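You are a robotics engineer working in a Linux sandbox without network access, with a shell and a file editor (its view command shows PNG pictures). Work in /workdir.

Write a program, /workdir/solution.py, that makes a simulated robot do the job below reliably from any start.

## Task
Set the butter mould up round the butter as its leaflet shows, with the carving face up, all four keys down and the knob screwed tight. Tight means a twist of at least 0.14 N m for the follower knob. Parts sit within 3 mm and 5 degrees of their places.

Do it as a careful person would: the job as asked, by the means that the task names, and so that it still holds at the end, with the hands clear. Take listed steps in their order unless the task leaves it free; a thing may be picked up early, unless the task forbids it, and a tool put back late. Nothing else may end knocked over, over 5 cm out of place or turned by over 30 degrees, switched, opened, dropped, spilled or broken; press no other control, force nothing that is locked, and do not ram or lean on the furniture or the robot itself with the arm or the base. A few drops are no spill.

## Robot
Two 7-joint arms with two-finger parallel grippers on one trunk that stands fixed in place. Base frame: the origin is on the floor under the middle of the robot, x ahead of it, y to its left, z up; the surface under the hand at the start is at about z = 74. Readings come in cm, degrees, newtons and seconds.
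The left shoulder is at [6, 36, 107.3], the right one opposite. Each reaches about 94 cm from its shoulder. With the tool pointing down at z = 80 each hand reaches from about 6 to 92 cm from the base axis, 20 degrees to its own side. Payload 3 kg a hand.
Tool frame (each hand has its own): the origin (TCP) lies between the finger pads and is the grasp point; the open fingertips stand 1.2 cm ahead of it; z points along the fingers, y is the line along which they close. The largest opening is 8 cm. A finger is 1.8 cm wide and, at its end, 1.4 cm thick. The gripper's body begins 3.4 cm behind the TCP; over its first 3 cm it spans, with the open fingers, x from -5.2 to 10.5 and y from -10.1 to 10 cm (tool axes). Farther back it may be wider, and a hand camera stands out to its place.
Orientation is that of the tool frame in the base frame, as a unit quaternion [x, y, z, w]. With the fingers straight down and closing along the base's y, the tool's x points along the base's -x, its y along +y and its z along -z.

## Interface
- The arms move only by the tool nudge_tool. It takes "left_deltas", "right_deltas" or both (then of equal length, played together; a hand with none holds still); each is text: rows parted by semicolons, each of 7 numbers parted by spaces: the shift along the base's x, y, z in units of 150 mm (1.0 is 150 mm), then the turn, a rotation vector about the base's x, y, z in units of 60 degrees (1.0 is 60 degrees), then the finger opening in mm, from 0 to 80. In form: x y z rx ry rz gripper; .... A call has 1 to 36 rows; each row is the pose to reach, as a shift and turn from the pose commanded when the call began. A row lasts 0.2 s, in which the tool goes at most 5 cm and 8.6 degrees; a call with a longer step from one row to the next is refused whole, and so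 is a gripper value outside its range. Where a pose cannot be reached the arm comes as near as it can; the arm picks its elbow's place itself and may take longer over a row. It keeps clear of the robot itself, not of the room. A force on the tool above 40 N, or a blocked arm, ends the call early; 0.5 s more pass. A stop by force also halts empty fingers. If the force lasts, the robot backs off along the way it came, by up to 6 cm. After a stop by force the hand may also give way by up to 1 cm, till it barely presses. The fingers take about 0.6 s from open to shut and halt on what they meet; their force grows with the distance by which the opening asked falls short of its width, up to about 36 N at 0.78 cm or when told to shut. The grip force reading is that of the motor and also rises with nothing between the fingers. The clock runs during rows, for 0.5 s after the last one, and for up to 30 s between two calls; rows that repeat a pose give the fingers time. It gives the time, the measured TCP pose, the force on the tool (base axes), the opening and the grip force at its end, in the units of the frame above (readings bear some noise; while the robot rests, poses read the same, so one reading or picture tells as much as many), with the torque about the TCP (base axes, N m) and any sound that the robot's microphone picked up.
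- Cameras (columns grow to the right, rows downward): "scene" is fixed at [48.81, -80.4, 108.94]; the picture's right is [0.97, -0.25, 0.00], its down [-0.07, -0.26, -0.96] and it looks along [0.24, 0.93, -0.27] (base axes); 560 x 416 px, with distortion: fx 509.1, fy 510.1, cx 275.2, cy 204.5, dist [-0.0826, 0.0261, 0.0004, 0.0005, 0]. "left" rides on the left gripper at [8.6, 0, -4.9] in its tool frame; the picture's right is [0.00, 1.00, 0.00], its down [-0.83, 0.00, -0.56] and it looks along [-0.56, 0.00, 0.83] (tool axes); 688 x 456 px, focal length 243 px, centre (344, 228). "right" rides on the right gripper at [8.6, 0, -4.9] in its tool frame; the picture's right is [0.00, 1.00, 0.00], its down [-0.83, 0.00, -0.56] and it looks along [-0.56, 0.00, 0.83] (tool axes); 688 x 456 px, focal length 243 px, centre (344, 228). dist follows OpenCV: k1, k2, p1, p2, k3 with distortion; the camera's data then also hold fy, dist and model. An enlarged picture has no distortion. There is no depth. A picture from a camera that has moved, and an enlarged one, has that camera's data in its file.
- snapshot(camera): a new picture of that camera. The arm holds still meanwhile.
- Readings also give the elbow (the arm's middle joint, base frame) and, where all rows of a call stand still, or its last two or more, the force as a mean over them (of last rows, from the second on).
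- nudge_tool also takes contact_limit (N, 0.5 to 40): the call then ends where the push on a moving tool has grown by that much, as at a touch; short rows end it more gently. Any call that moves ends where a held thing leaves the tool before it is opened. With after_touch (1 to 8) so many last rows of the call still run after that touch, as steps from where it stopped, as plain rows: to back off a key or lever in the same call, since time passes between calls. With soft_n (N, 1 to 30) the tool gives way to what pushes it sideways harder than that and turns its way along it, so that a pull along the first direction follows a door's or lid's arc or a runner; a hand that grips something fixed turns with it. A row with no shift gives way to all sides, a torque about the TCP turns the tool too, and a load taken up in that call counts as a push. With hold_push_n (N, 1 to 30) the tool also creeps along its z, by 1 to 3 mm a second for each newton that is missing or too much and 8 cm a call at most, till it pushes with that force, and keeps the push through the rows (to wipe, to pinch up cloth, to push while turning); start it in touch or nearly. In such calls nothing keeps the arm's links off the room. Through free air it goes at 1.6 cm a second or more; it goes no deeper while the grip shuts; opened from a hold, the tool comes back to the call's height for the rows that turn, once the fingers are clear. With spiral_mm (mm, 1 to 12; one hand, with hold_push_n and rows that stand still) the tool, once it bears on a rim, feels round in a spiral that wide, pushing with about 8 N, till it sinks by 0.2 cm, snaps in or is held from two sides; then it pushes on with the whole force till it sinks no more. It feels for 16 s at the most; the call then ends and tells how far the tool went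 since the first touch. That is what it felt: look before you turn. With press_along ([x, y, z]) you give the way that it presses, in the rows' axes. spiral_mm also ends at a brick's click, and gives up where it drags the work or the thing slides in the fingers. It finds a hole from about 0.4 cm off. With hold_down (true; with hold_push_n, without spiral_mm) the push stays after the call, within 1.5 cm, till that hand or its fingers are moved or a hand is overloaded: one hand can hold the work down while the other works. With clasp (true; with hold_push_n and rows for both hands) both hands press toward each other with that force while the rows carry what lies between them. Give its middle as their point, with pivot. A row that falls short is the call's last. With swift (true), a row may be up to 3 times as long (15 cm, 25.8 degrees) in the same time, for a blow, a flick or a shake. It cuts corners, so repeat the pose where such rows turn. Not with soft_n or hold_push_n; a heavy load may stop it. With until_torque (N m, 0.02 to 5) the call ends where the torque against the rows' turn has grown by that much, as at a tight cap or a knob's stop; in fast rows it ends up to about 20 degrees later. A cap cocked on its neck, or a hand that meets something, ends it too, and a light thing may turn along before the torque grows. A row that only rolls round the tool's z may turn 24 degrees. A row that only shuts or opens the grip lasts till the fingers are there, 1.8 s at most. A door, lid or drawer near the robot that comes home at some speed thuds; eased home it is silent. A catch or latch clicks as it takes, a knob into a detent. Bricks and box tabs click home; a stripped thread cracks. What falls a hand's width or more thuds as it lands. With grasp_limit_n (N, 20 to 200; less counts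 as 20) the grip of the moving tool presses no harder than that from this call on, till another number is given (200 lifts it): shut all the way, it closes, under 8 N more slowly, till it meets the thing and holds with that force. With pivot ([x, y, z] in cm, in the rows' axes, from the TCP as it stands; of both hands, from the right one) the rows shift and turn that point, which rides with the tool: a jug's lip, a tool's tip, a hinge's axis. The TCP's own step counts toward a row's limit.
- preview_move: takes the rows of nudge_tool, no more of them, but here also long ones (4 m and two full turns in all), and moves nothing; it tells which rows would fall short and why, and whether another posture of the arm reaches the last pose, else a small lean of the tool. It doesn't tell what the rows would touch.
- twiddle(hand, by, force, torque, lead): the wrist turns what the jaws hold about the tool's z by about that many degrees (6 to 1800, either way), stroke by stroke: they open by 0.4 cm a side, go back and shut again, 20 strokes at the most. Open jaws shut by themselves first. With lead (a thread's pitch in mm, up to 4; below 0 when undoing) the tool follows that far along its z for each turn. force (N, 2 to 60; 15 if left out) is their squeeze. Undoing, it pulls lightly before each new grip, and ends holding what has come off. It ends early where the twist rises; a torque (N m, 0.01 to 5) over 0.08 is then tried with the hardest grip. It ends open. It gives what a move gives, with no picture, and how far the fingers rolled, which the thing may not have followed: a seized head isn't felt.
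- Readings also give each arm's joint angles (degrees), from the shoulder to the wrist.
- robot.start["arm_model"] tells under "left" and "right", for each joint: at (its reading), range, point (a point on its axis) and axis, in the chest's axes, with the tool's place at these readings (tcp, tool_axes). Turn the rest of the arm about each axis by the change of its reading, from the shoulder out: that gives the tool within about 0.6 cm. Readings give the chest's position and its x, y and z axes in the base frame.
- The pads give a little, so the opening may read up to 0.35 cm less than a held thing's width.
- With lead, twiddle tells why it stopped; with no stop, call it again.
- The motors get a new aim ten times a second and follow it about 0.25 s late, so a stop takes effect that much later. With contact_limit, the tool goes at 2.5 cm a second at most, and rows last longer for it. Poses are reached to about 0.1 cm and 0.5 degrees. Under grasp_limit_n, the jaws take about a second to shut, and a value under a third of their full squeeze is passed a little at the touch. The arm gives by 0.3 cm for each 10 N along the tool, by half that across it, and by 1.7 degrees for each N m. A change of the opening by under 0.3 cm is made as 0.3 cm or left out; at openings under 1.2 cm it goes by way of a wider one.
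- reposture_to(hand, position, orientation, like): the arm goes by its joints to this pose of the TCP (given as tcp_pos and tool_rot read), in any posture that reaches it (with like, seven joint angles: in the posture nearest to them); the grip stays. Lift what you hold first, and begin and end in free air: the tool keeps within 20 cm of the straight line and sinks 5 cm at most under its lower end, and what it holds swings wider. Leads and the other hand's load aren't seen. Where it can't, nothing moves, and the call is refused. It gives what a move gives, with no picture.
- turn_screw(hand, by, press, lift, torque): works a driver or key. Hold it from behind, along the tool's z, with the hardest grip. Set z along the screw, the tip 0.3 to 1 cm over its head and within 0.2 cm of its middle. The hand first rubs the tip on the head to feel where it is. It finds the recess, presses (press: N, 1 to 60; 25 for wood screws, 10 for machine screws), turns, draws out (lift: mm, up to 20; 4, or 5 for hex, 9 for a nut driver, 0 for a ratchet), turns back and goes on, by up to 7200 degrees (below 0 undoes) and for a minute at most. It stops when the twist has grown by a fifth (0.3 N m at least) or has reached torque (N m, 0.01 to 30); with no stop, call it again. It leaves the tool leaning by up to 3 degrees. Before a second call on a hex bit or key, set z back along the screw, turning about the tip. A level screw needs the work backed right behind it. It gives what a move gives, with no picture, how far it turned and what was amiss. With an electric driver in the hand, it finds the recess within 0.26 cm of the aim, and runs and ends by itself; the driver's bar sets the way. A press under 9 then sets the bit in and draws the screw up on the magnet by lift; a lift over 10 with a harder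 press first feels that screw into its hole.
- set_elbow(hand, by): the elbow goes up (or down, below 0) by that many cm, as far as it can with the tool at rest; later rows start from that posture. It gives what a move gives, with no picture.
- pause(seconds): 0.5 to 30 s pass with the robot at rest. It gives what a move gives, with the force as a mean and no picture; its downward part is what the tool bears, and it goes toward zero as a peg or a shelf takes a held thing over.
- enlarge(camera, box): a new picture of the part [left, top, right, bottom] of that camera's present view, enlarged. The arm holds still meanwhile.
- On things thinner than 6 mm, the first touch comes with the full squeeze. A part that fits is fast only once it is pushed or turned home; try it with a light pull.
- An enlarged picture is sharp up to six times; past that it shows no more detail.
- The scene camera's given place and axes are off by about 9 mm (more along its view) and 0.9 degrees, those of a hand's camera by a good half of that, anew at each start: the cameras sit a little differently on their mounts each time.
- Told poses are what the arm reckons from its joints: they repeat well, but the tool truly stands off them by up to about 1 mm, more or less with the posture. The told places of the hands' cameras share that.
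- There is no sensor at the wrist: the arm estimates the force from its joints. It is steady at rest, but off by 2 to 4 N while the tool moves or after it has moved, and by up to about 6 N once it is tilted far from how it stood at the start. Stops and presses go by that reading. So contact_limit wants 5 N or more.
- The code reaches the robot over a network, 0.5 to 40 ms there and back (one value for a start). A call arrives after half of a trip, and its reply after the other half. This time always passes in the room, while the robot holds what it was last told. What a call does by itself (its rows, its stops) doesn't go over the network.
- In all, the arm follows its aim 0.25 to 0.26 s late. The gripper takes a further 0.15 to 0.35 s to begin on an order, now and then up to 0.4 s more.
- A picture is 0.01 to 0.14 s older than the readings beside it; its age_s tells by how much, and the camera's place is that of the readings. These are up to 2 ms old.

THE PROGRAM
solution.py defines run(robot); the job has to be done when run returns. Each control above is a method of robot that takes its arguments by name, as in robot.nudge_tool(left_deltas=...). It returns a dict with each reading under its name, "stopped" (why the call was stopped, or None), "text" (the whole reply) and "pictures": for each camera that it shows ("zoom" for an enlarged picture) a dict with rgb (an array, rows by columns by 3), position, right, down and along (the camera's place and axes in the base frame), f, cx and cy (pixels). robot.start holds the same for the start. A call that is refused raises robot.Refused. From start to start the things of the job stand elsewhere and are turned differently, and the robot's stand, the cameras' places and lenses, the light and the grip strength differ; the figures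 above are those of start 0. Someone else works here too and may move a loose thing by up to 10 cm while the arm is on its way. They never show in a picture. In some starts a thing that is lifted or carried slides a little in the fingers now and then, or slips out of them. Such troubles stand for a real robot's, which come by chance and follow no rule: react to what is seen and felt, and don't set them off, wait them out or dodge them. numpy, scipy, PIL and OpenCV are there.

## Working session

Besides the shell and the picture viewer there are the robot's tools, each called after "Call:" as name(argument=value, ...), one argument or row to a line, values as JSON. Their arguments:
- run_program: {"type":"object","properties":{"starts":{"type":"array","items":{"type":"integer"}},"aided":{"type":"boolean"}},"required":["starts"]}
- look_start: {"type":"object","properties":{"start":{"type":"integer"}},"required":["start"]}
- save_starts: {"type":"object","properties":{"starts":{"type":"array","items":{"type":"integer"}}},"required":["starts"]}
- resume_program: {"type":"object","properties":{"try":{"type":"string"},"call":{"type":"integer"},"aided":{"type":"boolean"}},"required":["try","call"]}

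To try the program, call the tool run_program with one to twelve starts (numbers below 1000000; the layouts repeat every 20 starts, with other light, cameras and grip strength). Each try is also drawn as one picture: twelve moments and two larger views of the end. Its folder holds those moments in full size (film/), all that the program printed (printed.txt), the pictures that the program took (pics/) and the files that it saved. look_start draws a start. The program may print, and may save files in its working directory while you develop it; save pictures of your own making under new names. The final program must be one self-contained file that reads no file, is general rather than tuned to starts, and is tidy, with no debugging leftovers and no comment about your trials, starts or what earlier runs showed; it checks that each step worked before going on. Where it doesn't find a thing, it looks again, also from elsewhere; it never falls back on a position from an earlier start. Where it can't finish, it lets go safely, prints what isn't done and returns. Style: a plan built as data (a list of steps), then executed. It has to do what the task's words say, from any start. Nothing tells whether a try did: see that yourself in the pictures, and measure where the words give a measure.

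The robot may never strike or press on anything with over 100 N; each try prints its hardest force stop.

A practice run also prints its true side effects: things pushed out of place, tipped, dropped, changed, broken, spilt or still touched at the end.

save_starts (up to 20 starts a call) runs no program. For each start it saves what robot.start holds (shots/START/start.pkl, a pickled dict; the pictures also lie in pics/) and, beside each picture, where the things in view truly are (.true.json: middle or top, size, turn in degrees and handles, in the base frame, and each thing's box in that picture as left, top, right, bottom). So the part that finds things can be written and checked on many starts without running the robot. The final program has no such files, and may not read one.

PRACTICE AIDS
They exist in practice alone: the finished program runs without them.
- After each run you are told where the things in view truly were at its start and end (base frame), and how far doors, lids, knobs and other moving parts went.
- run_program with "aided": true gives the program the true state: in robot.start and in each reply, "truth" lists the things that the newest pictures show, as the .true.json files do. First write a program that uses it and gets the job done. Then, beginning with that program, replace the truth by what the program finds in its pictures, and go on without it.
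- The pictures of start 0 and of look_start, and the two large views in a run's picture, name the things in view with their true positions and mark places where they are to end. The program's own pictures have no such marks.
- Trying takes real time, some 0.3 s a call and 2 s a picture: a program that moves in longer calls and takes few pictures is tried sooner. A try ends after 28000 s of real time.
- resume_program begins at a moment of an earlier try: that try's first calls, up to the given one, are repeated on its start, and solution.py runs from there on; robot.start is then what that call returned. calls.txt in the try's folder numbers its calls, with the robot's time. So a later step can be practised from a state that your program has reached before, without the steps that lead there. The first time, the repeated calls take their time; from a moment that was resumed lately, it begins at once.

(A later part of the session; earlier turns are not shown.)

```bash
cd /workdir; cat src/e_grasp.py src/b_parts.py
```

```text
# ---------------------------------------------------------------- choosing grasps

ROUND = circle(1, 0, 12)[:6]

# Where a part can be pinched: the TCP's deepest place, the closing axis, the width and a cost.
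# It is fitted with one of the first sort; those of the second only serve to pick it up when it lies otherwise.
PINCHES = {
    "end": ([((0, 0, 6.5), X, 1.8, 0)],
            [((0, 0, 2.4), Y, 6.0, 0), ((0, 0, 3.7), Z, 7.4, 2), ((0, 0, 1.8), X, 1.8, 1)]),
    "side": ([((x, 0, 5.55), Y, 1.4, abs(x)) for x in (0, -2, 2)],
             [((x, 0, 3.2), Z, 6.4, abs(x) / 4) for x in (0, -4.5, 4.5)] + [((x, 0, 1.0), Y, 1.4, 1) for x in (-3, 3)]),
    "key": ([((0, 0, 4.45), X, 2.2, 0), ((0, 0, 4.45), Y, 0.8, 2)],
            [((0, 0, 1.6), X, 0.8, 0), ((0, 0, 1.6), Y, 0.8, 0)]),
    "plate": ([((x, 0, 1.68), Y, 5.8, abs(x) / 2) for x in np.arange(-4.0, 4.1)],
              [((x, 0, 0.55), Y, 5.8, abs(x) / 4) for x in (0, -3, 3, -5.7, 5.7)] + [((x, 0, 0.6), Z, 1.2, 0) for x in (-3, 3)]),
    "butter": ([((x, 0, 2.3), Y, 5.4, 2 * abs(x)) for x in (0, -1, 1)],
               [((0, 0, 2.1), Z, 4.2, 0)] + [((x, 0, z), Y, 5.4, 2 * abs(x)) for x in (0, -1, 1, -2, 2) for z in (1.6, 2.6)]),
    "follower": ([((x, 0, 2.5), Y, 2.2, abs(x)) for x in (0, -2, 2)],
                 [((x, 0, 0.6), Y, 5.8, 0) for x in (0, -3, 3)]),
    "knob": ([((0, 0, 3.3), across, 3.6, 0) for across in ROUND],
             [((0, 0, 0.6), across, 2.4, 0) for across in ROUND]),
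}
HALF_TURN = [flat(0, 0, 0, yaw) for yaw in (0, 180)]
SYMMETRIES = {kind: HALF_TURN for kind in PINCHES}
SYMMETRIES["knob"] = [flat(0, 0, 0, yaw) for yaw in range(0, 360, 30)]
APPROACH = 4.5


class Grasp:
    """The tool's pose in a part's frame.

    Where the arm cannot come in square, the pads are slanted by a roll till the part comes free and turns square to them.
    """

    def __init__(self, T, width, cost, roll=0.0):
        self.T, self.width, self.cost, self.roll = T, width, cost, roll
        self.aside, self.span, self.opening = 0.0, width, None

    def tool(self, part_pose):
        return part_pose @ self.T @ pose(R=rot(X, self.roll)) @ pose(self.aside * Y)

    def centre_on(self, part):
        """Centres the pads on what lies between them; returns whether both get enough of a bearing."""
        depths, across = np.meshgrid(np.arange(1.2, -1.0, -0.15), np.arange(-4.0, 4.01, 0.05), indexing="ij")
        inside = part.shape.distance(apply(self.tool(np.eye(4)), np.stack([0 * across, across, depths], -1))) < 0
        sides = [np.where(inside, s * across, -9).max(1) for s in (1, -1)]
        if self.roll:
            self.aside, self.span = (sides[0].max() - sides[1].max()) / 2, sides[0].max() + sides[1].max()
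        bearing = min(0.15 * np.sum(side > max(side.max() - 0.6, self.width / 2 - 0.9)) for side in sides)
        return bearing > (1.1 if part.kind == "butter" else 0.5)


def grasps(kind, for_fitting):
    pitches = range(-180, 180, 15) if not for_fitting else (0,) if kind == "knob" else range(-30, 31, 10)
    backs = (0, 0.12) if kind == "plate" and for_fitting else (0, 0.5, 0.95)
    for point, across, width, cost in PINCHES[kind][0 if for_fitting else 1]:
        along = Y if across is Z else -Z
        for closing, pitch, back in itertools.product((across, -across), pitches, backs):
            R = np.c_[np.cross(closing, along), closing, along] @ rot(Y, pitch)
            yield Grasp(backed(pose(point, R), back), width, cost + 2 * back + for_fitting * abs(pitch) / 8)


def top_edge_grasps():
    for pitch, closing in itertools.product((0, -10, 10, -20, 20), (Y, -Y)):
        yield Grasp(pose((0, 0, 6.7 + abs(pitch) / 120), np.c_[np.cross(closing, -Z), closing, -Z] @ rot(Y, pitch)), 1.4, 0)


def room_for(tool, gap, obstacles):
    """The gap between the gripper and the obstacles or the table; its body needs more than its fingers."""
    hand = gripper(tool, gap)
    return min(min(lowest(some) - TABLE, clearance(some, obstacles, 1.0)) - more for some, more in ((hand[:2], 0), (hand[2:], 0.3)))


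def opening_for(grasp, part_pose, part, obstacles):
    """The widest of a few openings with which the hand can come in, or None."""
    tool = grasp.tool(part_pose)
    if clearance(gripper(grasp.T, grasp.width + 0.3), [(part.shape, np.eye(4))], 1.0) < 0.1:
        return None
    for spare in (2.6, 1.6, 0.8):
        opening = min(8.0, grasp.span + spare)
        if all(room_for(backed(tool, by), opening, obstacles + [(part.shape, part_pose)]) > 0.15 for by in (0, 1.5, APPROACH)):
            return opening
    return None


class Target:
    """A part's place on its base, and the stations (shifts from that place) through which it goes home."""

    def __init__(self, base, place, stations):
        self.base, self.place, self.stations = base, place, stations

    def pose(self, shift=(0, 0, 0)):
        return self.base.T @ shifted(self.place, shift)

    @property
    def midway(self):
        """The station half along the last stretch."""
        return (self.stations[-2] + self.stations[-1]) / 2

    def way_out(self, part):
        """The shift that draws a part back along the last stretch of its way home; none if it is not on that stretch."""
        here = apply(inv(self.base.T), part.p) - self.place[:3, 3]
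        outward = unit(self.stations[-2] - self.stations[-1])
        left = (self.stations[-2] - here) @ outward
        on_it = left > 0 and size(np.cross(here, outward)) < 0.6 and here @ outward > -0.6
        return self.base.T[:3, :3] @ outward * left * on_it

    def turned_for(self, hand, part, grasp, obstacles, room=0.1):
        """This target with the part turned so that the hand can fit it with that grasp, or None."""
        options, last = [], self.midway if part.kind == "side" else 0 * Z
        for symmetry in SYMMETRIES[part.kind]:
            target = Target(self.base, self.place @ symmetry, self.stations)
            tools = [target.pose(shift) @ grasp.T for shift in [last, 12 * Z] + self.stations[:-1]]
            if all(hand.reaches(tool) for tool in tools):
                camera_outside = size((apply(tools[0], LENS[:3, 3]) - self.base.p)[:2])
                options.append((abs(hand.posture(tools[0])[3] + 45) / 100 - camera_outside / 4, tools, target))
        for _, tools, target in sorted(options, key=lambda option: option[0]):
            if all(room_for(tool, grasp.width + 0.6, obstacles) > room for tool in tools):
                return target
        return None


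def picks(hands, part, obstacles, choices, wanted):
    """Yields each hand and grasp that can take the part where it lies and is wanted, the best first."""
    options, unwanted = [], set()
    for grasp, roll in itertools.product(choices, range(-28, 29, 4)):
        lean = np.degrees(np.arccos(np.clip(-(part.T[2, :3] @ grasp.T[:3, :3] @ (0, -np.sin(np.radians(roll)), np.cos(np.radians(roll)))), -1, 1)))
        if lean < 62:
            cost = grasp.cost + abs(roll) / 3 + lean / 20
            options += [(cost + size(part.p - hand.shoulder) / 5, hand, grasp, roll) for hand in hands]
    for _, hand, square, roll in sorted(options, key=lambda option: option[0]):
        grasp = Grasp(square.T, square.width, square.cost, roll)
        if (hand, square) not in unwanted and hand.reaches(grasp.tool(part.T), -0.7) and grasp.centre_on(part):
            tool = grasp.tool(part.T)
            if hand.reaches(tool) and hand.reaches(shifted(tool, 10 * Z)):
                grasp.opening = opening_for(grasp, part.T, part, obstacles)
            if grasp.opening and wanted(hand, grasp):
                yield hand, grasp
            elif grasp.opening:
                unwanted.add((hand, square))


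def hooks(hands, part, others):
    """Yields a hand, an opening and the tool's stations for sliding the part toward that hand, fingertips behind it."""
    hand, obstacles = min(hands, key=lambda hand: size(part.p - hand.shoulder)), bodies(others)
    inward = square_to(hand.shoulder - part.p, Z)
    way = max((square_to(s * axis, Z) for axis in part.T[:3, :3].T for s in (1, -1) if abs(axis[2]) < 0.6), key=inward.dot)
    yaw = np.degrees(np.arctan2(-way[1], -way[0]))
    points = apply(part.T, part.shape.corners) - part.centre
    ahead = points @ way
    front_foot = part.centre[2] + points[ahead > 0, 2].min()
    back_top = points[ahead < ahead.min() + 0.5, 2].max()
    opening = np.clip(0.45 * np.ptp(points @ np.cross(way, Z)) - 1.5, 0, 6)
    steps = [t for t in others if t.kind in FITTINGS and apply(t.T, t.shape.corners)[:, 2].max() < front_foot + 0.2]
    rise = max(0.0, min(front_foot, TABLE + 1.3) - lowest(bodies([part]))) * Z
    walls = bodies([t for t in others if t not in steps])
    room = min(0.3, clearance(bodies([part]), walls) - 0.05)
    for length in (9.0, 7.0, 5.0):
        if any(clearance([(part.shape, shifted(part.T, d * way))], walls) < room for d in np.arange(1.0, length + 1)):
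            continue
        for lean, depth in itertools.product(range(0, 33, 4), (1.0, 0.6, 0.2, -0.2, -0.5)):
            at_edge = tool_at(part.centre + ahead.min() * way + (back_top - depth) * Z, yaw, lean * np.cross(Z, way))
            behind = (shifted(at_edge, -d * way) for d in np.arange(0.6, 3.0, 0.15))
            tool = next((T for T in behind if clearance(fingers(T, opening), bodies([part])) > 0.3), at_edge)
            tools = [tool_at(tool[:3, 3] + d * way + rise * (d > 1), yaw, max(0.0, lean - 2.5 * d) * np.cross(Z, way))
                     for d in (0.0, 0.5, 3.5, length)]
            if (all(hand.reaches(T) and room_for(T, opening, obstacles) > 0.15 for T in tools + [backed(tool, APPROACH)])
                    and room_for(shifted(tool, 0.4 * way), opening, bodies([part])) > -0.2):
                yield hand, opening, tools


def spot_for(hand, part, hold, obstacles):
    """A pose on the bare table in front of the robot at which the hand can lay the part down, or None."""
    rests = [R @ S[:3, :3] for R, _ in KINDS[part.kind].rests for S in SYMMETRIES[part.kind]]
    rests = sorted(rests, key=lambda R: (R @ hold[:3, :3].T)[2, 2])[:3] + [DOWN @ hold[:3, :3]]
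    spots = [(x, y, TABLE) for x in range(44, 70, 4) for y in range(-40, 41, 4)]
    spots.sort(key=lambda spot: size(np.subtract(spot[:2], (50, 16 * hand.side))))
    for rest, spot in itertools.product(rests, spots):
        for yaw in range(0, 360, 45):
            T = resting(part.shape, rot(Z, yaw) @ rest, np.array(spot))
            tool = T @ inv(hold)
            if lowest(gripper(tool, hand.width + 1)) < TABLE + 0.1:
                break
            if (hand.reaches(tool, 3) and hand.reaches(shifted(tool, 12 * Z), 3) and clearance([(part.shape, T)], obstacles, 5) > 4
                    and clearance(gripper(tool, 8), obstacles) > 1):
                return T
    return None


def meeting_pose(giver, given, taker, taken):
    """A pose in mid-air at which both hands can hold the part, each coming from its own side; or None."""
    apart = unit((taken.T - given.T)[:3, 2]) * giver.side
    mean = (taken.T + given.T)[:3, 2]
    down = square_to(mean + 0.01 * given.T[:3, 0], apart)
    for lean in (20, 0, 40, 60, 90, 120, 150, 180, 210, 240, 270, 300, 330):
        for yaw in (0, -20, 20):
            R = rot(Z, yaw) @ rot(Y, -lean) @ DOWN @ np.array([np.cross(apart, down), apart, down])
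            T = pose(np.array([58, 0, TABLE + 27]) - R @ taken.T[:3, 3], R)
            tools = ((giver, T @ given.T), (taker, T @ taken.T), (taker, backed(T @ taken.T, 10)))
            if all(hand.reaches(tool) and tool[2, 2] < 0.1 for hand, tool in tools):
                return T
    return None


def hands_apart(one, other):
    """Whether two grippers keep clear of each other; their bodies need more room than their fingers."""
    return clearance(one[2:], other[2:], 1.0) > 0.8 and clearance(one, other, 0.4) > 0.3


def handover(giver, given, taker, part, target, obstacles):
    """The taker's grasp and the meeting pose for passing the part on so that it can be fitted, or None."""
    for taken in sorted(grasps(part.kind, True), key=lambda grasp: grasp.cost):
        taken.opening = min(8.0, taken.width + 1.8)
        moments = ((given.width, taken.opening, 0), (given.width, taken.opening, 3), (given.width, taken.width, 0),
                   (given.width + 1.0, taken.width, 0))
        if (taken.T[:3, 2] @ given.T[:3, 2] < 0.3 and taken.centre_on(part)
                and all(hands_apart(gripper(given.T, a), gripper(backed(taken.T, back), b)) for a, b, back in moments)):
            meeting = meeting_pose(giver, given, taker, taken)
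            if meeting is not None and target.turned_for(taker, part, taken, obstacles):
                return taken, meeting
    return None


# ---------------------------------------------------------------- the parts
# Each has its origin in the middle of its foot and its x along the mould's length.

def sole_shape():
    solids = [box(12, 9.2, (0, 1.8)), box(6.98, 3.01, (1.8, 2.5))]
    for s in (-1, 1):
        solids += [box(12, (3.01 * s, 9.2 * s), (1.8, 2.8)), box((8.82 * s, 12 * s), 3.01, (1.8, 2.8))]
    return Shape(solids, 0.6)


def end_shape():
    solids = [Solid(np.vstack([corners(0.9, 3.0, (0.2, 7.4)), corners(0.7, 2.8, (0, 0.2))]))]
    z = (4.4, 6.2)
    for s in (-1, 1):
        solids += [box(0.9, (3.0 * s, 4.47 * s), z), box((0.42 * s, 0.9 * s), (4.47, 5.31), z),
                   box((0.42 * s, 0.9 * s), (-4.47, -5.31), z),
                   Solid(np.vstack([corners(0.9, (5.31 * s, 6.2 * s), z), corners(0.6, (6.2 * s, 6.6 * s), (4.7, 5.9))]))]
    return Shape(solids, 0.35)


def side_shape():
    z = (3.3, 5.3)
    solids = [box(10.8, 0.7, (0, z[0])), box(10.8, 0.7, (z[1], 6.4)), box(6.9, 0.7, z)]
    solids += [box((8.9 * s, 10.8 * s), 0.7, z) for s in (-1, 1)]
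    return Shape(solids, 0.5)


def key_shape():
    shaft = Solid(np.vstack([corners(0.4, 0.4, (0.25, 2.8)), corners(0.2, 0.2, (0, 0.25))]))
    return Shape([shaft, rounded_box(1.1, 0.4, (2.8, 5.6), 0.12)], 0.25)


def plate_shape():
    def leaf(stalk, tip, width):
        a, b = np.r_[stalk, 1.15], np.r_[tip, 1.15]
        aside = width * unit(np.cross(Z, b - a))
        sides = ((0, 0), (0.3, 0.9), (0.62, 0.95), (1, 0), (0.62, -0.95), (0.3, -0.9))
        return np.array([a + (b - a) * u + aside * v for u, v in sides]), Z

    marks = [leaf(0.35 * d, 2.1 * d, 0.4) for d in circle(1, 0, 8)[:, :2]]
    marks += [leaf((s * x, 0), (s * (x + 1.05), t * 1.03), 0.31)
              for x in (2.45, 3.33, 4.2, 5.08) for s in (-1, 1) for t in (-1, 1)]
    return Shape([box(6.89, 2.9, (0, 1.11))], 0.5, marks)


def butter_shape(width=5.4):
    return Shape([rounded_box(6.5, width / 2, (0, 4.2), 0.4)], 0.5)


def follower_shape():
    stud = lathe((0.3, 2.4), (0.3, 3.2), (0.2, 3.3))
    ridge_foot = corners(5.0, 1.1, (1.06, 1.06))[[0, 2, 6, 4]]
    return Shape([box(6.85, 2.9, (0, 1.05)), rounded_box(5.0, 1.1, (0.8, 2.4), 0.15), stud], 0.5, [(ridge_foot, Z)])


def knob_shape():
    foot = lathe((1.1, 0), (1.2, 0.1), (1.2, 1.0), (1.02, 1.6))
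    head = lathe((1.02, 1.6), (1.72, 2.3), (1.8, 2.5), (1.78, 3.7), (1.6, 4.05), (1.25, 4.25), (0.5, 4.4))
    return Shape([foot, head], 0.3, [(circle(0.48, 0, 12), -Z)])


def leaflet_shape():
    return Shape([Solid(np.vstack([corners(21, (0, 0.3), (0, 0.05)), corners(21, (13.4, 13.7), (26.45, 26.5))]))], 1.0)


UPRIGHT = (np.eye(3), 180)


class Kind:
    """What a sort of thing is like: its shape, the hue that sets a patch of it off, and how it may rest.

    A rest is an orientation, and the range of headings (from that one on) over which it looks different.
    """

    def __init__(self, shape, hue, contrast, patch=None, rests=(UPRIGHT,)):
        self.shape, self.hue, self.contrast, self.rests = shape, hue, contrast, rests
        self.patch = shape.corners if patch is None else patch


KINDS = {
    "sole": Kind(sole_shape(), "red", 0.08),
    "rack": Kind(Shape([box(12.5, 14.5, (0, 1.8))], 0.8), "blue", 0.3),
    "board": Kind(Shape([box(9, 14.5, (0, 1.2))], 0.8), "blue", 0.3),
    "leaflet": Kind(leaflet_shape(), "white", 0.25, corners(21, (0, 2), (0, 4)), [(rot(Z, -130), 80)]),
    "end": Kind(end_shape(), "red", 0.15, corners(0.9, 3, (0, 7.4)), [UPRIGHT, (rot(Y, 90), 360)]),
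    "side": Kind(side_shape(), "red", np.inf, rests=[UPRIGHT, (rot(X, 90), 360)]),
    "key": Kind(key_shape(), "dark", 0.6, corners(1.1, 0.4, (2.8, 5.6)), [UPRIGHT, (rot(X, 90), 360)]),
    "plate": Kind(plate_shape(), "dark", 0.25, corners(6, 1, 1.15 + np.array([0, 0.01]))),
    "butter": Kind(butter_shape(), "yellow", 0.2),
    "follower": Kind(follower_shape(), "red", 0.12, corners(5, 1.1, (1.05, 2.4))),
    "knob": Kind(knob_shape(), "red", 0.15, rests=[(np.eye(3), 1), (rot(X, 85), 360), (rot(X, 180), 1)]),
}

FITTINGS = ("sole", "rack", "board", "leaflet")

# Where the parts stand in their rack, and where they belong on the sole.
RACK_SLOTS = {"end": [flat(x, -5.5, 0.8) for x in (-3, -9)],
              "side": [flat(0, y, 0.8) for y in (6.5, 12)],
              "key": [flat(x, y, 0.4) for y in (-5, 0) for x in (9.5, 3.5)]}
PLACES = {"end": [flat(x, 0, 1.8) for x in (-7.9, 7.9)],
          "plate": [flat(0, 0, 2.5)],
          "butter": [flat(0, 0, 3.7)],
          "side": [flat(0, y, 2.8) for y in (-3.72, 3.72)],
          "key": [flat(x, y, 5.2) for x in (-7.9, 7.9) for y in (-4.89, 4.89)],
          "follower": [flat(0, 0, 7.9)],
          "knob": [flat(0, 0, 10.5)]}

# How far a part may shift and turn in its seat, along and about its own axes.
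PLAY = {"end": ((0.03, 0.03, 0.01), (0.1, 1.5, 0.3)),
        "plate": ((0.07, 0.07, 0.01), (0.05, 0.05, 0.7)),
        "butter": ((0.12, 0.12, 0.02), (0.05, 0.05, 1.0)),
        "side": ((0.12, 0.06, 0.01), (1.0, 0.05, 0.3)),
        "key": ((0.1, 0.1, 0.02), (4.0, 4.0, 2.0)),
        "follower": ((0.1, 0.1, 0.04), (0.2, 0.2, 1.0)),
        "knob": ((0.12, 0.12, 0.05), (0.5, 0.5, 0.01))}


class Thing:
    def __init__(self, kind, T):
        self.kind, self.shape, self.T = kind, KINDS[kind].shape, T
        self.riders, self.seat = [], None

    def carry(self, part, seat):
        """Makes a rider of the part: one that sits in this thing, near the seat (a pose in this thing's frame)."""
        part.seat = seat
        if part not in self.riders:
            self.riders.append(part)

    def move_to(self, T):
        for rider in self.riders:
            rider.T = T @ inv(self.T) @ rider.T
        self.T = T

    def copy_at(self, T):
        copy = Thing(self.kind, self.T)
        for rider in self.riders:
            copy.carry(Thing(rider.kind, rider.T), rider.seat)
        copy.move_to(T)
        return copy

    def shape_with_riders(self):
        return Shape([Solid(apply(inv(self.T) @ t.T, s.corners)) for t in [self] + self.riders for s in t.shape.solids], 0.8)

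    @property
    def p(self):
        return self.T[:3, 3]

    @property
    def centre(self):
        return apply(self.T, self.shape.centre)


def bodies(things):
    return [(t.shape, t.T) for t in things]


# ---------------------------------------------------------------- the gripper, in its tool frame

FINGER = Shape([Solid(np.vstack([corners(0.9, (0, 1.5), (-0.7, 0.9)), corners(0.6, (0, 1.5), (0.9, 1.2))])),
                Solid(np.vstack([corners(0.9, (0.9, 1.5), (-0.8, -0.7)), corners(1.1, (1.6, 2.7), (-3.0, -2.5))])),
                box(1.1, (0.2, 2.7), (-3.5, -2.9))], 0.5)
PALM = Shape([box(2.4, 10.2, (-12, -3.4)), box((-5.2, -2.4), 1.8, (-8.8, -4.8)), lathe((5, -26), (5, -10.5))], 0.8)
CAMERA = Shape([Solid([(x, y, z) for y in (-1.5, 1.5) for x, z in ((9.6, -4.2), (11.5, -7.2), (7.2, -5.8), (3, -11))])], 0.8)


def fingers(tool, gap):
    return [(FINGER, tool @ pose((0, s * gap / 2, 0), rot(Z, 90 - 90 * s))) for s in (1, -1)]


def gripper(tool, gap):
    return fingers(tool, gap) + [(PALM, tool), (CAMERA, tool)]
```

Call:
run_program(
  starts=[89,92,94,96],
  aided=true,
)

```text
start 89: the program ran to its end; ended at 521 s after 319 calls; force stops 0; side effects: bm butter is still touched; picture: runs/053_start89/film.png
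truly, at the start (base frame, cm): mould sole middle [76.8, -2.7, 75.4], turned -91.0 degrees; mould end middle [71.3, 36.7, 78.5], turned -94.0 degrees; mould side middle [82.7, 26.9, 78.0], turned -94.0 degrees; mould end middle [70.9, 30.7, 78.5], turned -94.0 degrees; mould side middle [88.1, 26.5, 78.0], turned -94.0 degrees; mould key middle [75.9, 23.8, 77.2], turned -94.0 degrees; mould key middle [75.5, 17.8, 77.2], turned -94.0 degrees; mould key middle [70.9, 24.2, 77.2], turned -94.0 degrees; mould key middle [70.5, 18.2, 77.2], turned -94.0 degrees; carved print plate middle [76.9, -34.5, 75.8], turned -102.0 degrees; butter block middle [87.7, -20.0, 77.4], turned -8.0 degrees; mould follower middle [59.1, -24.9, 76.5], turned 54.0 degrees; follower knob middle [64.7, 25.3, 77.6], turned -79.0 degrees; mould parts board middle [75.9, -26.6, 74.6], turned -92.0 degrees; mould rack middle [76.2, 27.3, 74.9], turned -94.0 degrees; striped shirt middle [77.2, 54.6, 77.0], its own corners (two of the hem, then the upper outer ends) [[78.3, 51.4, 74.9], [79.0, 54.0, 74.1], [85.8, 60.4, 74.1], [67.2, 51.8, 74.2]], the middle of its top edge [75.5, 58.9, 74.2], 21% lying open
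truly, at the end (base frame, cm): mould sole middle [64.6, -0.6, 75.4], turned -91.0 degrees; mould end middle [64.8, 7.3, 79.5], turned 89.0 degrees; mould side middle [82.7, 26.9, 78.0], turned -94.0 degrees; mould end middle [64.4, -8.5, 79.5], turned 89.0 degrees; mould side middle [88.1, 26.5, 78.0], turned -94.0 degrees; mould key middle [75.9, 23.8, 77.2], turned -94.0 degrees; mould key middle [75.5, 17.8, 77.2], turned -94.0 degrees; mould key middle [70.9, 24.2, 77.2], turned -94.0 degrees; mould key middle [70.5, 18.2, 77.2], turned -94.0 degrees; carved print plate middle [64.6, -0.6, 77.1], turned -91.0 degrees; butter block middle [87.9, -19.9, 77.4], turned -8.0 degrees; mould follower middle [59.1, -24.9, 76.5], turned 54.0 degrees; follower knob middle [64.9, 25.3, 77.6], turned -18.0 degrees; mould parts board middle [75.9, -26.6, 74.6], turned -92.0 degrees; mould leaflet middle [109.8, -2.1, 87.3], turned -90.0 degrees; striped shirt middle [77.2, 54.6, 77.0], its own corners (two of the hem, then the upper outer ends) [[78.3, 51.4, 74.9], [79.0, 54.0, 74.1], [85.8, 60.4, 74.1], [67.2, 51.8, 74.2]], the middle of its top edge [75.5, 58.9, 74.2], 21% lying open
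EXC ValueError('cannot reshape array of size 420 into shape (3,3)')

start 92: the program ran to its end; ended at 935 s after 445 calls; force stops 0; side effects: none; picture: runs/053_start92/film.png
truly, at the start (base frame, cm): mould sole middle [72.9, 0.5, 75.4], turned 8.0 degrees; mould end middle [70.3, 36.6, 78.5], turned -85.0 degrees; mould side middle [83.0, 28.7, 78.0], turned -85.0 degrees; mould end middle [70.8, 30.6, 78.5], turned -85.0 degrees; mould side middle [88.5, 29.2, 78.0], turned -85.0 degrees; mould key middle [76.8, 24.6, 77.2], turned -85.0 degrees; mould key middle [77.4, 18.7, 77.2], turned -85.0 degrees; mould key middle [71.9, 24.2, 77.2], turned -85.0 degrees; mould key middle [72.4, 18.2, 77.2], turned -85.0 degrees; carved print plate middle [75.7, -31.5, 75.8], turned 113.0 degrees; butter block middle [87.7, -33.0, 77.4], turned -74.0 degrees; mould follower middle [59.1, -23.0, 76.4], turned -103.0 degrees; follower knob middle [54.2, 23.1, 75.7], turned -40.0 degrees; mould parts board middle [76.0, -26.0, 74.6], turned -90.0 degrees; mould rack middle [76.5, 28.1, 74.9], turned -85.0 degrees
truly, at the end (base frame, cm): mould sole middle [64.1, 0.2, 75.4], turned 8.0 degrees; mould end middle [71.9, 1.3, 79.5], turned 8.0 degrees; mould side middle [64.5, -3.6, 80.0], turned 8.0 degrees; mould end middle [56.2, -0.9, 79.5], turned 8.0 degrees; mould side middle [63.5, 3.9, 80.0], turned 8.0 degrees; mould key middle [71.2, 6.2, 82.0], turned 8.0 degrees; mould key middle [72.5, -3.6, 82.0], turned 8.0 degrees; mould key middle [55.6, 4.0, 82.0], turned 8.0 degrees; mould key middle [56.9, -5.8, 82.0], turned 8.0 degrees; butter block middle [64.1, 0.2, 79.8], turned -171.0 degrees; mould follower middle [64.1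, 0.2, 83.5], turned -171.0 degrees; follower knob middle [64.1, 0.2, 86.7], turned 172.0 degrees; striped shirt middle [77.2, 54.6, 77.0], its own corners (two of the hem, then the upper outer ends) [[78.3, 51.4, 74.9], [79.0, 54.0, 74.1], [85.8, 60.4, 74.1], [67.2, 51.8, 74.2]], the middle of its top edge [75.5, 58.9, 74.2], 21% lying open; mould rack middle [76.9, 28.1, 74.9], turned -84.0 degrees; mould parts board middle [76.0, -26.0, 74.6], turned -90.0 degrees
The mould is set up.

start 94: the program ran to its end; ended at 268 s after 132 calls; force stops 0; side effects: bm butter is still touched; picture: runs/053_start94/film.png
truly, at the start (base frame, cm): mould sole middle [77.1, -4.4, 75.4], turned -88.0 degrees; mould end middle [71.2, 39.1, 78.5], turned -89.0 degrees; mould side middle [83.3, 30.3, 78.0], turned -89.0 degrees; mould end middle [71.3, 33.1, 78.5], turned -89.0 degrees; mould side middle [88.8, 30.3, 78.0], turned -89.0 degrees; mould key middle [76.9, 26.7, 77.2], turned -89.0 degrees; mould key middle [76.9, 20.7, 77.2], turned -89.0 degrees; mould key middle [71.9, 26.6, 77.2], turned -89.0 degrees; mould key middle [71.9, 20.6, 77.2], turned -89.0 degrees; carved print plate middle [78.3, -30.5, 75.8], turned -84.0 degrees; butter block middle [90.4, -32.4, 77.4], turned -41.0 degrees; mould follower middle [65.2, -26.1, 76.8], turned -10.0 degrees; follower knob middle [59.1, 20.8, 76.2], turned -134.0 degrees; mould rack middle [76.8, 30.2, 74.9], turned -89.0 degrees
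truly, at the end (base frame, cm): mould sole middle [65.2, 0.4, 75.4], turned -88.0 degrees; mould end middle [64.9, 8.3, 79.5], turned 92.0 degrees; mould side middle [83.3, 30.3, 78.0], turned -89.0 degrees; mould end middle [65.5, -7.5, 79.5], turned 92.0 degrees; mould side middle [88.8, 30.3, 78.0], turned -89.0 degrees; mould key middle [76.9, 26.7, 77.2], turned -89.0 degrees; mould key middle [76.9, 20.7, 77.2], turned -89.0 degrees; mould key middle [71.9, 26.6, 77.2], turned -89.0 degrees; mould key middle [71.9, 20.6, 77.2], turned -89.0 degrees; carved print plate middle [65.2, 0.3, 77.1], turned -88.0 degrees; butter block middle [90.4, -32.5, 77.4], turned -41.0 degrees; mould follower middle [65.2, -26.1, 76.8], turned -10.0 degrees; follower knob middle [59.1, 20.8, 76.2], turned -134.0 degrees; mould parts board middle [78.3, -30.5, 74.6], turned -84.0 degrees; mould leaflet middle [108.8, -0.4, 87.3], turned -91.0 degrees; mould rack middle [76.8, 30.2, 74.9], turned -89.0 degrees
EXC ValueError('cannot reshape array of size 48 into shape (3,3)')

start 96: the program ran to its end; ended at 325 s after 156 calls; force stops 0; side effects: bm butter is still touched; picture: runs/053_start96/film.png
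truly, at the start (base frame, cm): mould sole middle [72.2, -6.3, 75.4], turned -82.0 degrees; mould end middle [67.3, 30.8, 78.5], turned -92.0 degrees; mould side middle [79.0, 21.4, 78.0], turned -92.0 degrees; mould end middle [67.1, 24.8, 78.5], turned -92.0 degrees; mould side middle [84.5, 21.2, 78.0], turned -92.0 degrees; mould key middle [72.4, 18.1, 77.2], turned -92.0 degrees; mould key middle [72.2, 12.1, 77.2], turned -92.0 degrees; mould key middle [67.4, 18.3, 77.2], turned -92.0 degrees; mould key middle [67.2, 12.3, 77.2], turned -92.0 degrees; carved print plate middle [69.4, -28.2, 75.8], turned 82.0 degrees; butter block middle [84.0, -40.4, 77.3], turned -92.0 degrees; mould follower middle [55.0, -33.6, 76.6], turned 71.0 degrees; follower knob middle [61.3, 15.5, 78.0], turned -92.0 degrees; mould rack middle [72.5, 21.6, 74.9], turned -92.0 degrees; striped shirt middle [72.2, 49.6, 77.0], its own corners (two of the hem, then the upper outer ends) [[73.3, 46.4, 74.9], [74.0, 49.0, 74.1], [80.8, 55.4, 74.1], [62.2, 46.9, 74.2]], the middle of its top edge [70.5, 53.9, 74.2], 21% lying open; mould parts board middle [71.0, -31.0, 74.6], turned -90.0 degrees
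truly, at the end (base frame, cm): mould sole middle [59.3, -5.9, 75.4], turned -83.0 degrees; mould end middle [58.3, 2.0, 79.5], turned 97.0 degrees; mould side middle [79.0, 21.4, 78.0], turned -92.0 degrees; mould end middle [60.3, -13.7, 79.5], turned -83.0 degrees; mould side middle [84.5, 21.2, 78.0], turned -92.0 degrees; mould key middle [72.4, 18.1, 77.2], turned -92.0 degrees; mould key middle [72.2, 12.1, 77.2], turned -92.0 degrees; mould key middle [67.4, 18.3, 77.2], turned -92.0 degrees; mould key middle [67.2, 12.3, 77.2], turned -92.0 degrees; carved print plate middle [59.3, -5.8, 77.1], turned 97.0 degrees; butter block middle [84.0, -40.5, 77.2], turned -92.0 degrees; mould follower middle [55.0, -33.6, 76.6], turned 71.0 degrees; follower knob middle [61.3, 15.5, 78.0], turned -92.0 degrees; mould parts board middle [71.0, -31.0, 74.6], turned -90.0 degrees; mould leaflet middle [101.2, -9.3, 87.3], turned -84.0 degrees; striped shirt middle [72.2, 49.6, 77.0], its own corners (two of the hem, then the upper outer ends) [[73.3, 46.4, 74.9], [74.0, 49.0, 74.1], [80.8, 55.4, 74.1], [62.2, 46.9, 74.2]], the middle of its top edge [70.5, 53.9, 74.2], 21% lying open
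EXC ValueError('cannot reshape array of size 60 into shape (3,3)')
```

```bash
cd /workdir; tail -25 runs/053_start94/log.txt | cut -c1-220; cat dev/hooks.py | head -120
```

```text
    ~~~~~~~~~~~~~~~~~~~~~^^^^^^^^^^^
  File "solution.py", line 1847, in g
    try: r=f(self,*a,**k)
           ~^^^^^^^^^^^^^
  File "solution.py", line 1684, in fit_part
    hand, turned = self.bring_in(part, target, target.stations[:-1] if kind == "knob" else target.stations)
                   ~~~~~~~~~~~~~^^^^^^^^^^^^^^^^^^^^^^^^^^^^^^^^^^^^^^^^^^^^^^^^^^^^^^^^^^^^^^^^^^^^^^^^^^^
  File "solution.py", line 1633, in bring_in
    hand, turned = self.take(part, target)
                   ~~~~~~~~~^^^^^^^^^^^^^^
  File "solution.py", line 1674, in take
    hand = hand or self.pick(part, target)
                   ~~~~~~~~~^^^^^^^^^^^^^^
  File "solution.py", line 1526, in pick
    self.close_on(hand, part, grasp)
    ~~~~~~~~~~~~~^^^^^^^^^^^^^^^^^^^
  File "solution.py", line 1513, in close_on
    hand.grip_gently(grasp.width, self.strength)
    ~~~~~~~~~~~~~~~~^^^^^^^^^^^^^^^^^^^^^^^^^^^^
  File "solution.py", line 1914, in gg
    a=np.array(G['soft']).reshape(-1,3,3).mean(1); G['soft']=None
      ~~~~~~~~~~~~~~~~~~~~~~~~~~~^^^^^^^^
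ValueError: cannot reshape array of size 48 into shape (3,3)

 end, calls 132 cpu 114

# ======== dev hooks
import pickle, time, functools, traceback, copy
np.set_printoptions(precision=2,suppress=True,linewidth=200)
KIND={'mould sole':'sole','mould end':'end','mould side':'side','mould key':'key','carved print plate':'plate','butter block':'butter','mould follower':'follower','follower knob':'knob','mould rack':'rack','mould parts board':'board','mould leaflet':'leaflet'}
_f=open('log.txt','w'); _p=open('log.pkl','wb'); G={'job':None,'n':0,'depth':0,'calls':0,'truth':None,'view':None}
def log(*a): print(' '*G['depth'],*a,file=_f,flush=True)
def fmt(a):
    if isinstance(a,Thing): return '%s@%s/%.0f/t%.0f'%(a.kind,a.centre,yaw_of(a.T),tilt_of(a.T))
    if isinstance(a,Hand): return a.name
    if isinstance(a,Grasp): return 'G(p%s z%s y%s w%.1f r%d o%s)'%(a.T[:3,3],a.T[:3,2],a.T[:3,1],a.width,a.roll,a.opening)
    if isinstance(a,View): return 'v%d'%a.n
    if isinstance(a,(float,np.floating)): return '%.2f'%a
    if isinstance(a,np.ndarray): return str(a[:3,3] if a.shape==(4,4) else a)
    if isinstance(a,(list,tuple)): return '['+','.join(map(fmt,a[:3]))+']'
    if isinstance(a,(str,int,bool,np.bool_)) or a is None: return str(a)
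    return '.'
def trace(cls,name,pre=False,post=None):
    f=getattr(cls,name)
    @functools.wraps(f)
    def g(self,*a,**k):
        if pre: log('>',name,*map(fmt,a),'call',G['calls'],'t',G['job'].hands[0].readings['t']); G['depth']+=1
        t0=time.process_time()
        try: r=f(self,*a,**k)
        except Trouble as e:
            if not getattr(e,'seen',0): log('!!',name,e); e.seen=1
            raise
        finally: G['depth']-=pre
        dt=time.process_time()-t0
        if post: log(name,post(self,a,r),'(%.0fs)'%dt if dt>3 else '')
        return r
    setattr(cls,name,g)
def vs_truth(t):
    c=[np.array(x['centre']) for x in (G['truth'] or []) if KIND.get(x['name'])==t.kind]
    return 'true%+s'%(min(c,key=lambda q:size(q-t.centre))-t.centre) if c else ''
_fit=fit
def fit(views,priors,others=(),*a,**k):
    before={t:t.T for t in priors}; r=_fit(views,priors,others,*a,**k); G['support']=r; G['step']={t:step_between(before[t],t.T) for t in priors}; return r
def sup(): return ' '.join('%s %.0f/%.0f'%(t.kind[:3],*s) for t,s in G['support'].items() if s[1]>0)
def flush_view():
    if G['view']:
        d=G['view']; d['after']=[(t.kind,t.T) for t in G['job'].things]; pickle.dump(d,_p); _p.flush(); G['view']=None
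_view=Hand.view
def view(self,other,points=None):
    flush_view(); aim=self.aim; v=_view(self,other,points); G['aimerr']=step_between(aim,self.aim); v.n=G['n']; G['n']+=1
    G['view']=dict(tag=v.n,hand=self.name,told=v.told,f=v.f,middle=v.middle,rgb=cv2.imencode('.png',v.rgb)[1],tool=self.tool,gap=self.gap,otool=other.tool,ogap=other.gap,mount=self.mount.error.copy(),before=[(t.kind,t.T) for t in G['job'].things],truth=G['truth'],held=self.held and G['job'].things.index(self.held))
    return v
Hand.view=view
_take=Hand.take_in
def take_in(self,reply):
    if not reply: return _take(self,reply)
    flush_view(); r=_take(self,reply); n=self.name
    extra=[l.replace('the force on the tool changed by as much as was asked','touch').split('; the commanded')[0][:200] for l in r['text'].split('\n') if not l.startswith(('left_','right_','t:','chest','left joints','right joints','stops so far','fingers rolled','strokes'))]
    if G.get('soft') is not None and any('mean force' in k for k in r): G['soft'].append((self.opening,self.gap,self.grip_force))
    extra=[e for e in extra if not e.startswith('stops')]
    if extra or G.get('verbose'): log('   *',n,self.tool[:3,3],'F',r[n+'_ft_force'],'gap',self.gap,r[n+'_grip_force'],extra)
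    return r
Hand.take_in=take_in
class Spy:
    def __init__(s,r): s.r=r; s.start=r.start; s.Refused=r.Refused
    def __getattr__(s,name):
        def call(**k):
            G['calls']+=1; r=getattr(s.r,name)(**k)
            if r.get('truth'): G['truth']=r['truth']
            return r
        return call
_init=Job.__init__
def init(self,robot): G['job']=self; _init(self,robot)
Job.__init__=init
for n in("hang_on_tenons","slide_home","fit_part","survey","bring_sole_near","relocate","draw_nearer","pass_on","put_down","screw_down","recover","inspect","stand_clear"):
    if hasattr(Job,n): trace(Job,n,True)
trace(Job,'best_in',post=lambda s,a,r:'%s %.2f %s'%(a[1].kind,r[0],fmt(r[1])))
trace(Job,'calibrate',post=lambda s,a,r:'%s %s %s'%(a[0].name,a[0].mount.error,sup()))
trace(Job,'confirm',post=lambda s,a,r:'%s %s %s step%s %s %s'%(fmt(a[0]),r,fmt(a[1]),list(G['step'].values())[0],sup(),vs_truth(a[1])))
trace(Job,'measure_hold',post=lambda s,a,r:'%s tcp%s lean%s %s %s'%(fmt(a[1]),inv(a[0].hold)[:3,3],inv(a[0].hold)[:3,2],sup(),vs_truth(a[0].held)))
_bring=Job.target
def target(s,k,n): G['target']=_bring(s,k,n); return G['target']
Job.target=target
def off(s,part):
    t=G['target']; return step_between(t.place,turned_like(inv(t.base.T)@part.T,t.place))
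trace(Job,'measure',post=lambda s,a,r:'off%s F%s ae%s'%(off(s,a[0].held),a[0].force,G['aimerr'][:3]))
trace(Job,'choose_pick',post=lambda s,a,r:'%s %s J%s'%(fmt(a[0]),fmt(r),r[0] and np.array(r[0].posture(r[1].tool(a[0].T)))))
trace(Job,'examine',post=lambda s,a,r:'%s %s %s %s'%(fmt(r),fmt(a[0]),sup(),vs_truth(a[0])))
trace(Job,'free_slide',post=lambda s,a,r:fmt(r))
trace(Job,'misfit',post=lambda s,a,r:'%s %.2f %s %s %s'%(fmt(a[0]),r,list(G['step'].values())[0],sup(),vs_truth(a[1])))
_gg=Hand.grip_gently
def gg(s,w,st):
    G['soft']=[]
    try: _gg(s,w,st)
    finally:
        a=np.array(G['soft']).reshape(-1,3,3).mean(1); G['soft']=None
        log('closings',' '.join('%.2f>%.2f/%.1f'%tuple(x) for x in a)); log('grip_gently',s.name,'n%d %.2f gap %.2f N %.1f'%(len(a),*a[-1]))
Hand.grip_gently=gg
_grip=Hand.grip
def grip(s,o,**k):
    _grip(s,o,**k)
    if G.get('soft') is None: log('grip %s %.2f gap %.2f N %.1f'%(s.name,s.opening,s.gap,s.grip_force))
Hand.grip=grip
#trace(Hand,'grip',post=lambda s,a,r:'%s %.2f gap %.2f N %.1f'%(s.name,s.opening,s.gap,s.readings[s.name+'_grip_force']))
_run=run
def run(robot):
    try: _run(Spy(robot))
    except Exception as e:
        log(traceback.format_exc()); print('EXC',repr(e)[:200])
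    flush_view(); log('end, calls',G['calls'],'cpu %.0f'%time.process_time())
```

```bash
cd /workdir; cat src/a_geom.py
```

```text
"""Sets up the butter mould: ends, print plate, butter, sides, keys, follower, knob.

Lengths are in cm and angles in degrees unless a name says otherwise. A pose is a 4x4 matrix.
"""
import collections
import contextlib
import itertools
import time

import cv2
import numpy as np
from scipy.ndimage import maximum_filter
from scipy.spatial import ConvexHull
from scipy.spatial.transform import Rotation

X, Y, Z = np.eye(3)
TABLE = 74.0


# ---------------------------------------------------------------- poses

def rot(axis, degrees):
    return Rotation.from_rotvec(np.radians(degrees) * np.asarray(axis, float)).as_matrix()


def rotvec(R):
    """Rotation vector in degrees."""
    return Rotation.from_matrix(R).as_rotvec(degrees=True)


def pose(p=(0, 0, 0), R=np.eye(3)):
    T = np.eye(4)
    T[:3, :3], T[:3, 3] = R, p
    return T


def flat(x, y, z, yaw=0.0):
    return pose((x, y, z), rot(Z, yaw))


def inv(T):
    return pose(-T[:3, :3].T @ T[:3, 3], T[:3, :3].T)


def apply(T, points):
    return np.asarray(points, float) @ T[:3, :3].T + T[:3, 3]


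def shifted(T, by):
    return pose(T[:3, 3] + by, T[:3, :3])


def moved(T, step):
    """T shifted by step[:3] and turned about its own origin by step[3:], in base axes."""
    return pose(T[:3, 3] + step[:3], rot(step[3:], 1.0) @ T[:3, :3])


def step_between(A, B):
    return np.r_[B[:3, 3] - A[:3, 3], rotvec(B[:3, :3] @ A[:3, :3].T)]


def turned_like(T, other):
    """T, or T turned half round its own z, whichever is nearer to the other pose."""
    return min((T, T @ flat(0, 0, 0, 180)), key=lambda P: size(step_between(P, other)[3:]))


def yaw_of(T):
    return np.degrees(np.arctan2(T[1, 0], T[0, 0]))


def tilt_of(T):
    return np.degrees(np.arccos(np.clip(T[2, 2], -1, 1)))


def unit(v):
    v = np.asarray(v, float)
    return v / np.maximum(np.linalg.norm(v, axis=-1, keepdims=True), 1e-12)


def size(v):
    return float(np.linalg.norm(v))


# ---------------------------------------------------------------- shapes

class Solid:
    """A convex piece, given by points on its hull."""

    def __init__(self, points):
        self.hull = ConvexHull(np.asarray(points, float))
        self.corners = self.hull.points[self.hull.vertices]
        _, first = np.unique(self.hull.equations.round(4) + 0.0, axis=0, return_index=True)
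        self.planes = self.hull.equations[first]
        self.centre = (self.corners.min(0) + self.corners.max(0)) / 2
        self.radius = np.linalg.norm(self.corners - self.centre, axis=1).max()

    def distance(self, points):
        """Signed distance; a little too small off edges and corners."""
        return (points @ self.planes[:, :3].T + self.planes[:, 3]).max(-1)

    def edges(self):
        hull = self.hull
        for i, others in enumerate(hull.neighbors):
            for k, j in enumerate(others):
                n1, n2 = hull.equations[i, :3], hull.equations[j, :3]
                if i < j and n1 @ n2 < 0.9999:
                    a, b = hull.points[np.delete(hull.simplices[i], k)]
                    yield a, b, n1, n2

    def hides(self, eye, points, margin):
        """Which of the points lie behind this piece, grown by the margin, as seen from the eye."""
        rays = points - eye
        reach = np.linalg.norm(rays, axis=1)
        rays = rays / reach[:, None]
        off = self.centre - eye
        near = np.flatnonzero(off @ off - (rays @ off) ** 2 < (self.radius + 2 * margin) ** 2)
        slope = rays[near] @ self.planes[:, :3].T
        slope[np.abs(slope) < 1e-9] = 1e-9
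        t = (margin - self.planes[:, :3] @ eye - self.planes[:, 3]) / slope
        enter = np.where(slope < 0, t, 0).max(1)
        leave = np.minimum(np.where(slope > 0, t, 1e9).min(1), reach[near])
        hidden = np.zeros(len(points), bool)
        hidden[near] = leave - enter > 0.06
        return hidden


def span(v):
    return (-v, v) if np.isscalar(v) else v


def corners(x, y, z):
    """Corners of a box; a single number stands for the span from minus to plus it."""
    return np.array(list(itertools.product(span(x), span(y), span(z))), float)


def box(x, y, z):
    return Solid(corners(x, y, z))


def rounded_box(x, y, z, radius):
    inner = corners(*[(span(v)[0] + radius, span(v)[1] - radius) for v in (x, y, z)])
    ball = unit([d for d in itertools.product((0, 0.58, 1), repeat=3) if max(d) == 1])
    return Solid([c + radius * np.sign(c - inner.mean(0)) * d for c in inner for d in ball])


def circle(radius, z, n=24):
    a = np.arange(n) * 2 * np.pi / n
    return np.c_[radius * np.cos(a), radius * np.sin(a), np.full(n, z)]


def lathe(*profile):
    return Solid(np.vstack([circle(r, z) for r, z in profile]))


class Shape:
    """Convex pieces, and points along the edges that a picture of them can show."""

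    def __init__(self, solids, spacing, marks=()):
        self.solids = solids
        self.corners = np.vstack([s.corners for s in solids])
        self.centre = (self.corners.min(0) + self.corners.max(0)) / 2
        self.radius = np.linalg.norm(self.corners - self.centre, axis=1).max()
        self.inner = np.vstack([(s.corners + s.centre) / 2 for s in solids])
        rows = []
        edges = [e for s in solids for e in s.edges()]
        for a, b, n1, n2 in edges:
            rows += [np.r_[p, unit(b - a), n1, n2, w] for p, w in self._along(a, b, spacing)]
        rows = np.array(rows)
        rows = rows[self._on_crease(rows[:, :3], rows[:, 3:6]) | (np.sum(rows[:, 6:9] * rows[:, 9:12], 1) > 0.82)]
        for loop, normal in marks:
            for a, b in zip(loop, np.roll(loop, -1, 0)):
                rows = np.vstack([rows] + [np.r_[p, unit(b - a), normal, -normal, w] for p, w in self._along(a, b, spacing)])
        rows = rows[np.sort(np.unique(rows[:, :3].round(3) + 0.0, axis=0, return_index=True)[1])]
        self.points, self.tangents, self.n1, self.n2 = rows[:, :12].reshape(-1, 4, 3).transpose(1, 0, 2)
        self.weights = rows[:, 12]
        self.smooth = np.sum(self.n1 * self.n2, 1) > 0.82

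    @staticmethod
    def _along(a, b, spacing):
        n = max(1, round(size(b - a) / spacing))
        return [(a + (b - a) * (k + 0.5) / n, min(1.0, size(b - a) / n / spacing)) for k in range(n)]

    def _on_crease(self, points, tangents):
        """False where two pieces join flush, so that no edge shows."""
        u = unit(np.cross(tangents, [0.31, 0.53, 0.79]))
        v = np.cross(tangents, u)
        ring = circle(0.01, 0, 48)
        probes = points[:, None] + ring[:, :1] * u[:, None] + ring[:, 1:2] * v[:, None]
        share = (self.distance(probes) < 1e-6).mean(1)
        return (np.abs(share - 0.5) > 0.05) & (share < 0.95)

    def distance(self, points):
        return np.min([s.distance(points) for s in self.solids], axis=0)

    def hides(self, eye, points, margin=0.0):
        return np.any([s.hides(eye, points, margin) for s in self.solids], axis=0)

    def outline(self, eye):
        """Indices of the edge points that the eye sees, were nothing else in the way."""
        rays = self.points - eye
        rim = np.sum(rays * self.n1, 1) * np.sum(rays * self.n2, 1) < 0
        index = np.flatnonzero(rim | ~self.smooth)
        return index[~self.hides(eye, self.points[index])]


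def clearance(these, those, enough=3.0):
    """The gap between two lists of (shape, pose), up to enough; below zero where they overlap."""
    gap = enough
    for (a, A), (b, B) in itertools.product(these, those):
        if size(apply(A, a.centre) - apply(B, b.centre)) - a.radius - b.radius < gap:
            for first, second, T in ((a, b, inv(B) @ A), (b, a, inv(A) @ B)):
                points = apply(T, first.points)
                points = points[np.linalg.norm(points - second.centre, axis=1) < second.radius + gap]
                gap = min(gap, second.distance(points).min(initial=gap))
    return gap


def lowest(these):
    return min(apply(T, shape.corners)[:, 2].min() for shape, T in these)


def resting(shape, R, spot):
    """The pose of a shape so turned that has its middle over the spot and its lowest point level with it."""
    return pose(spot - np.r_[(R @ shape.centre)[:2], (shape.corners @ R[2]).min()], R)
```

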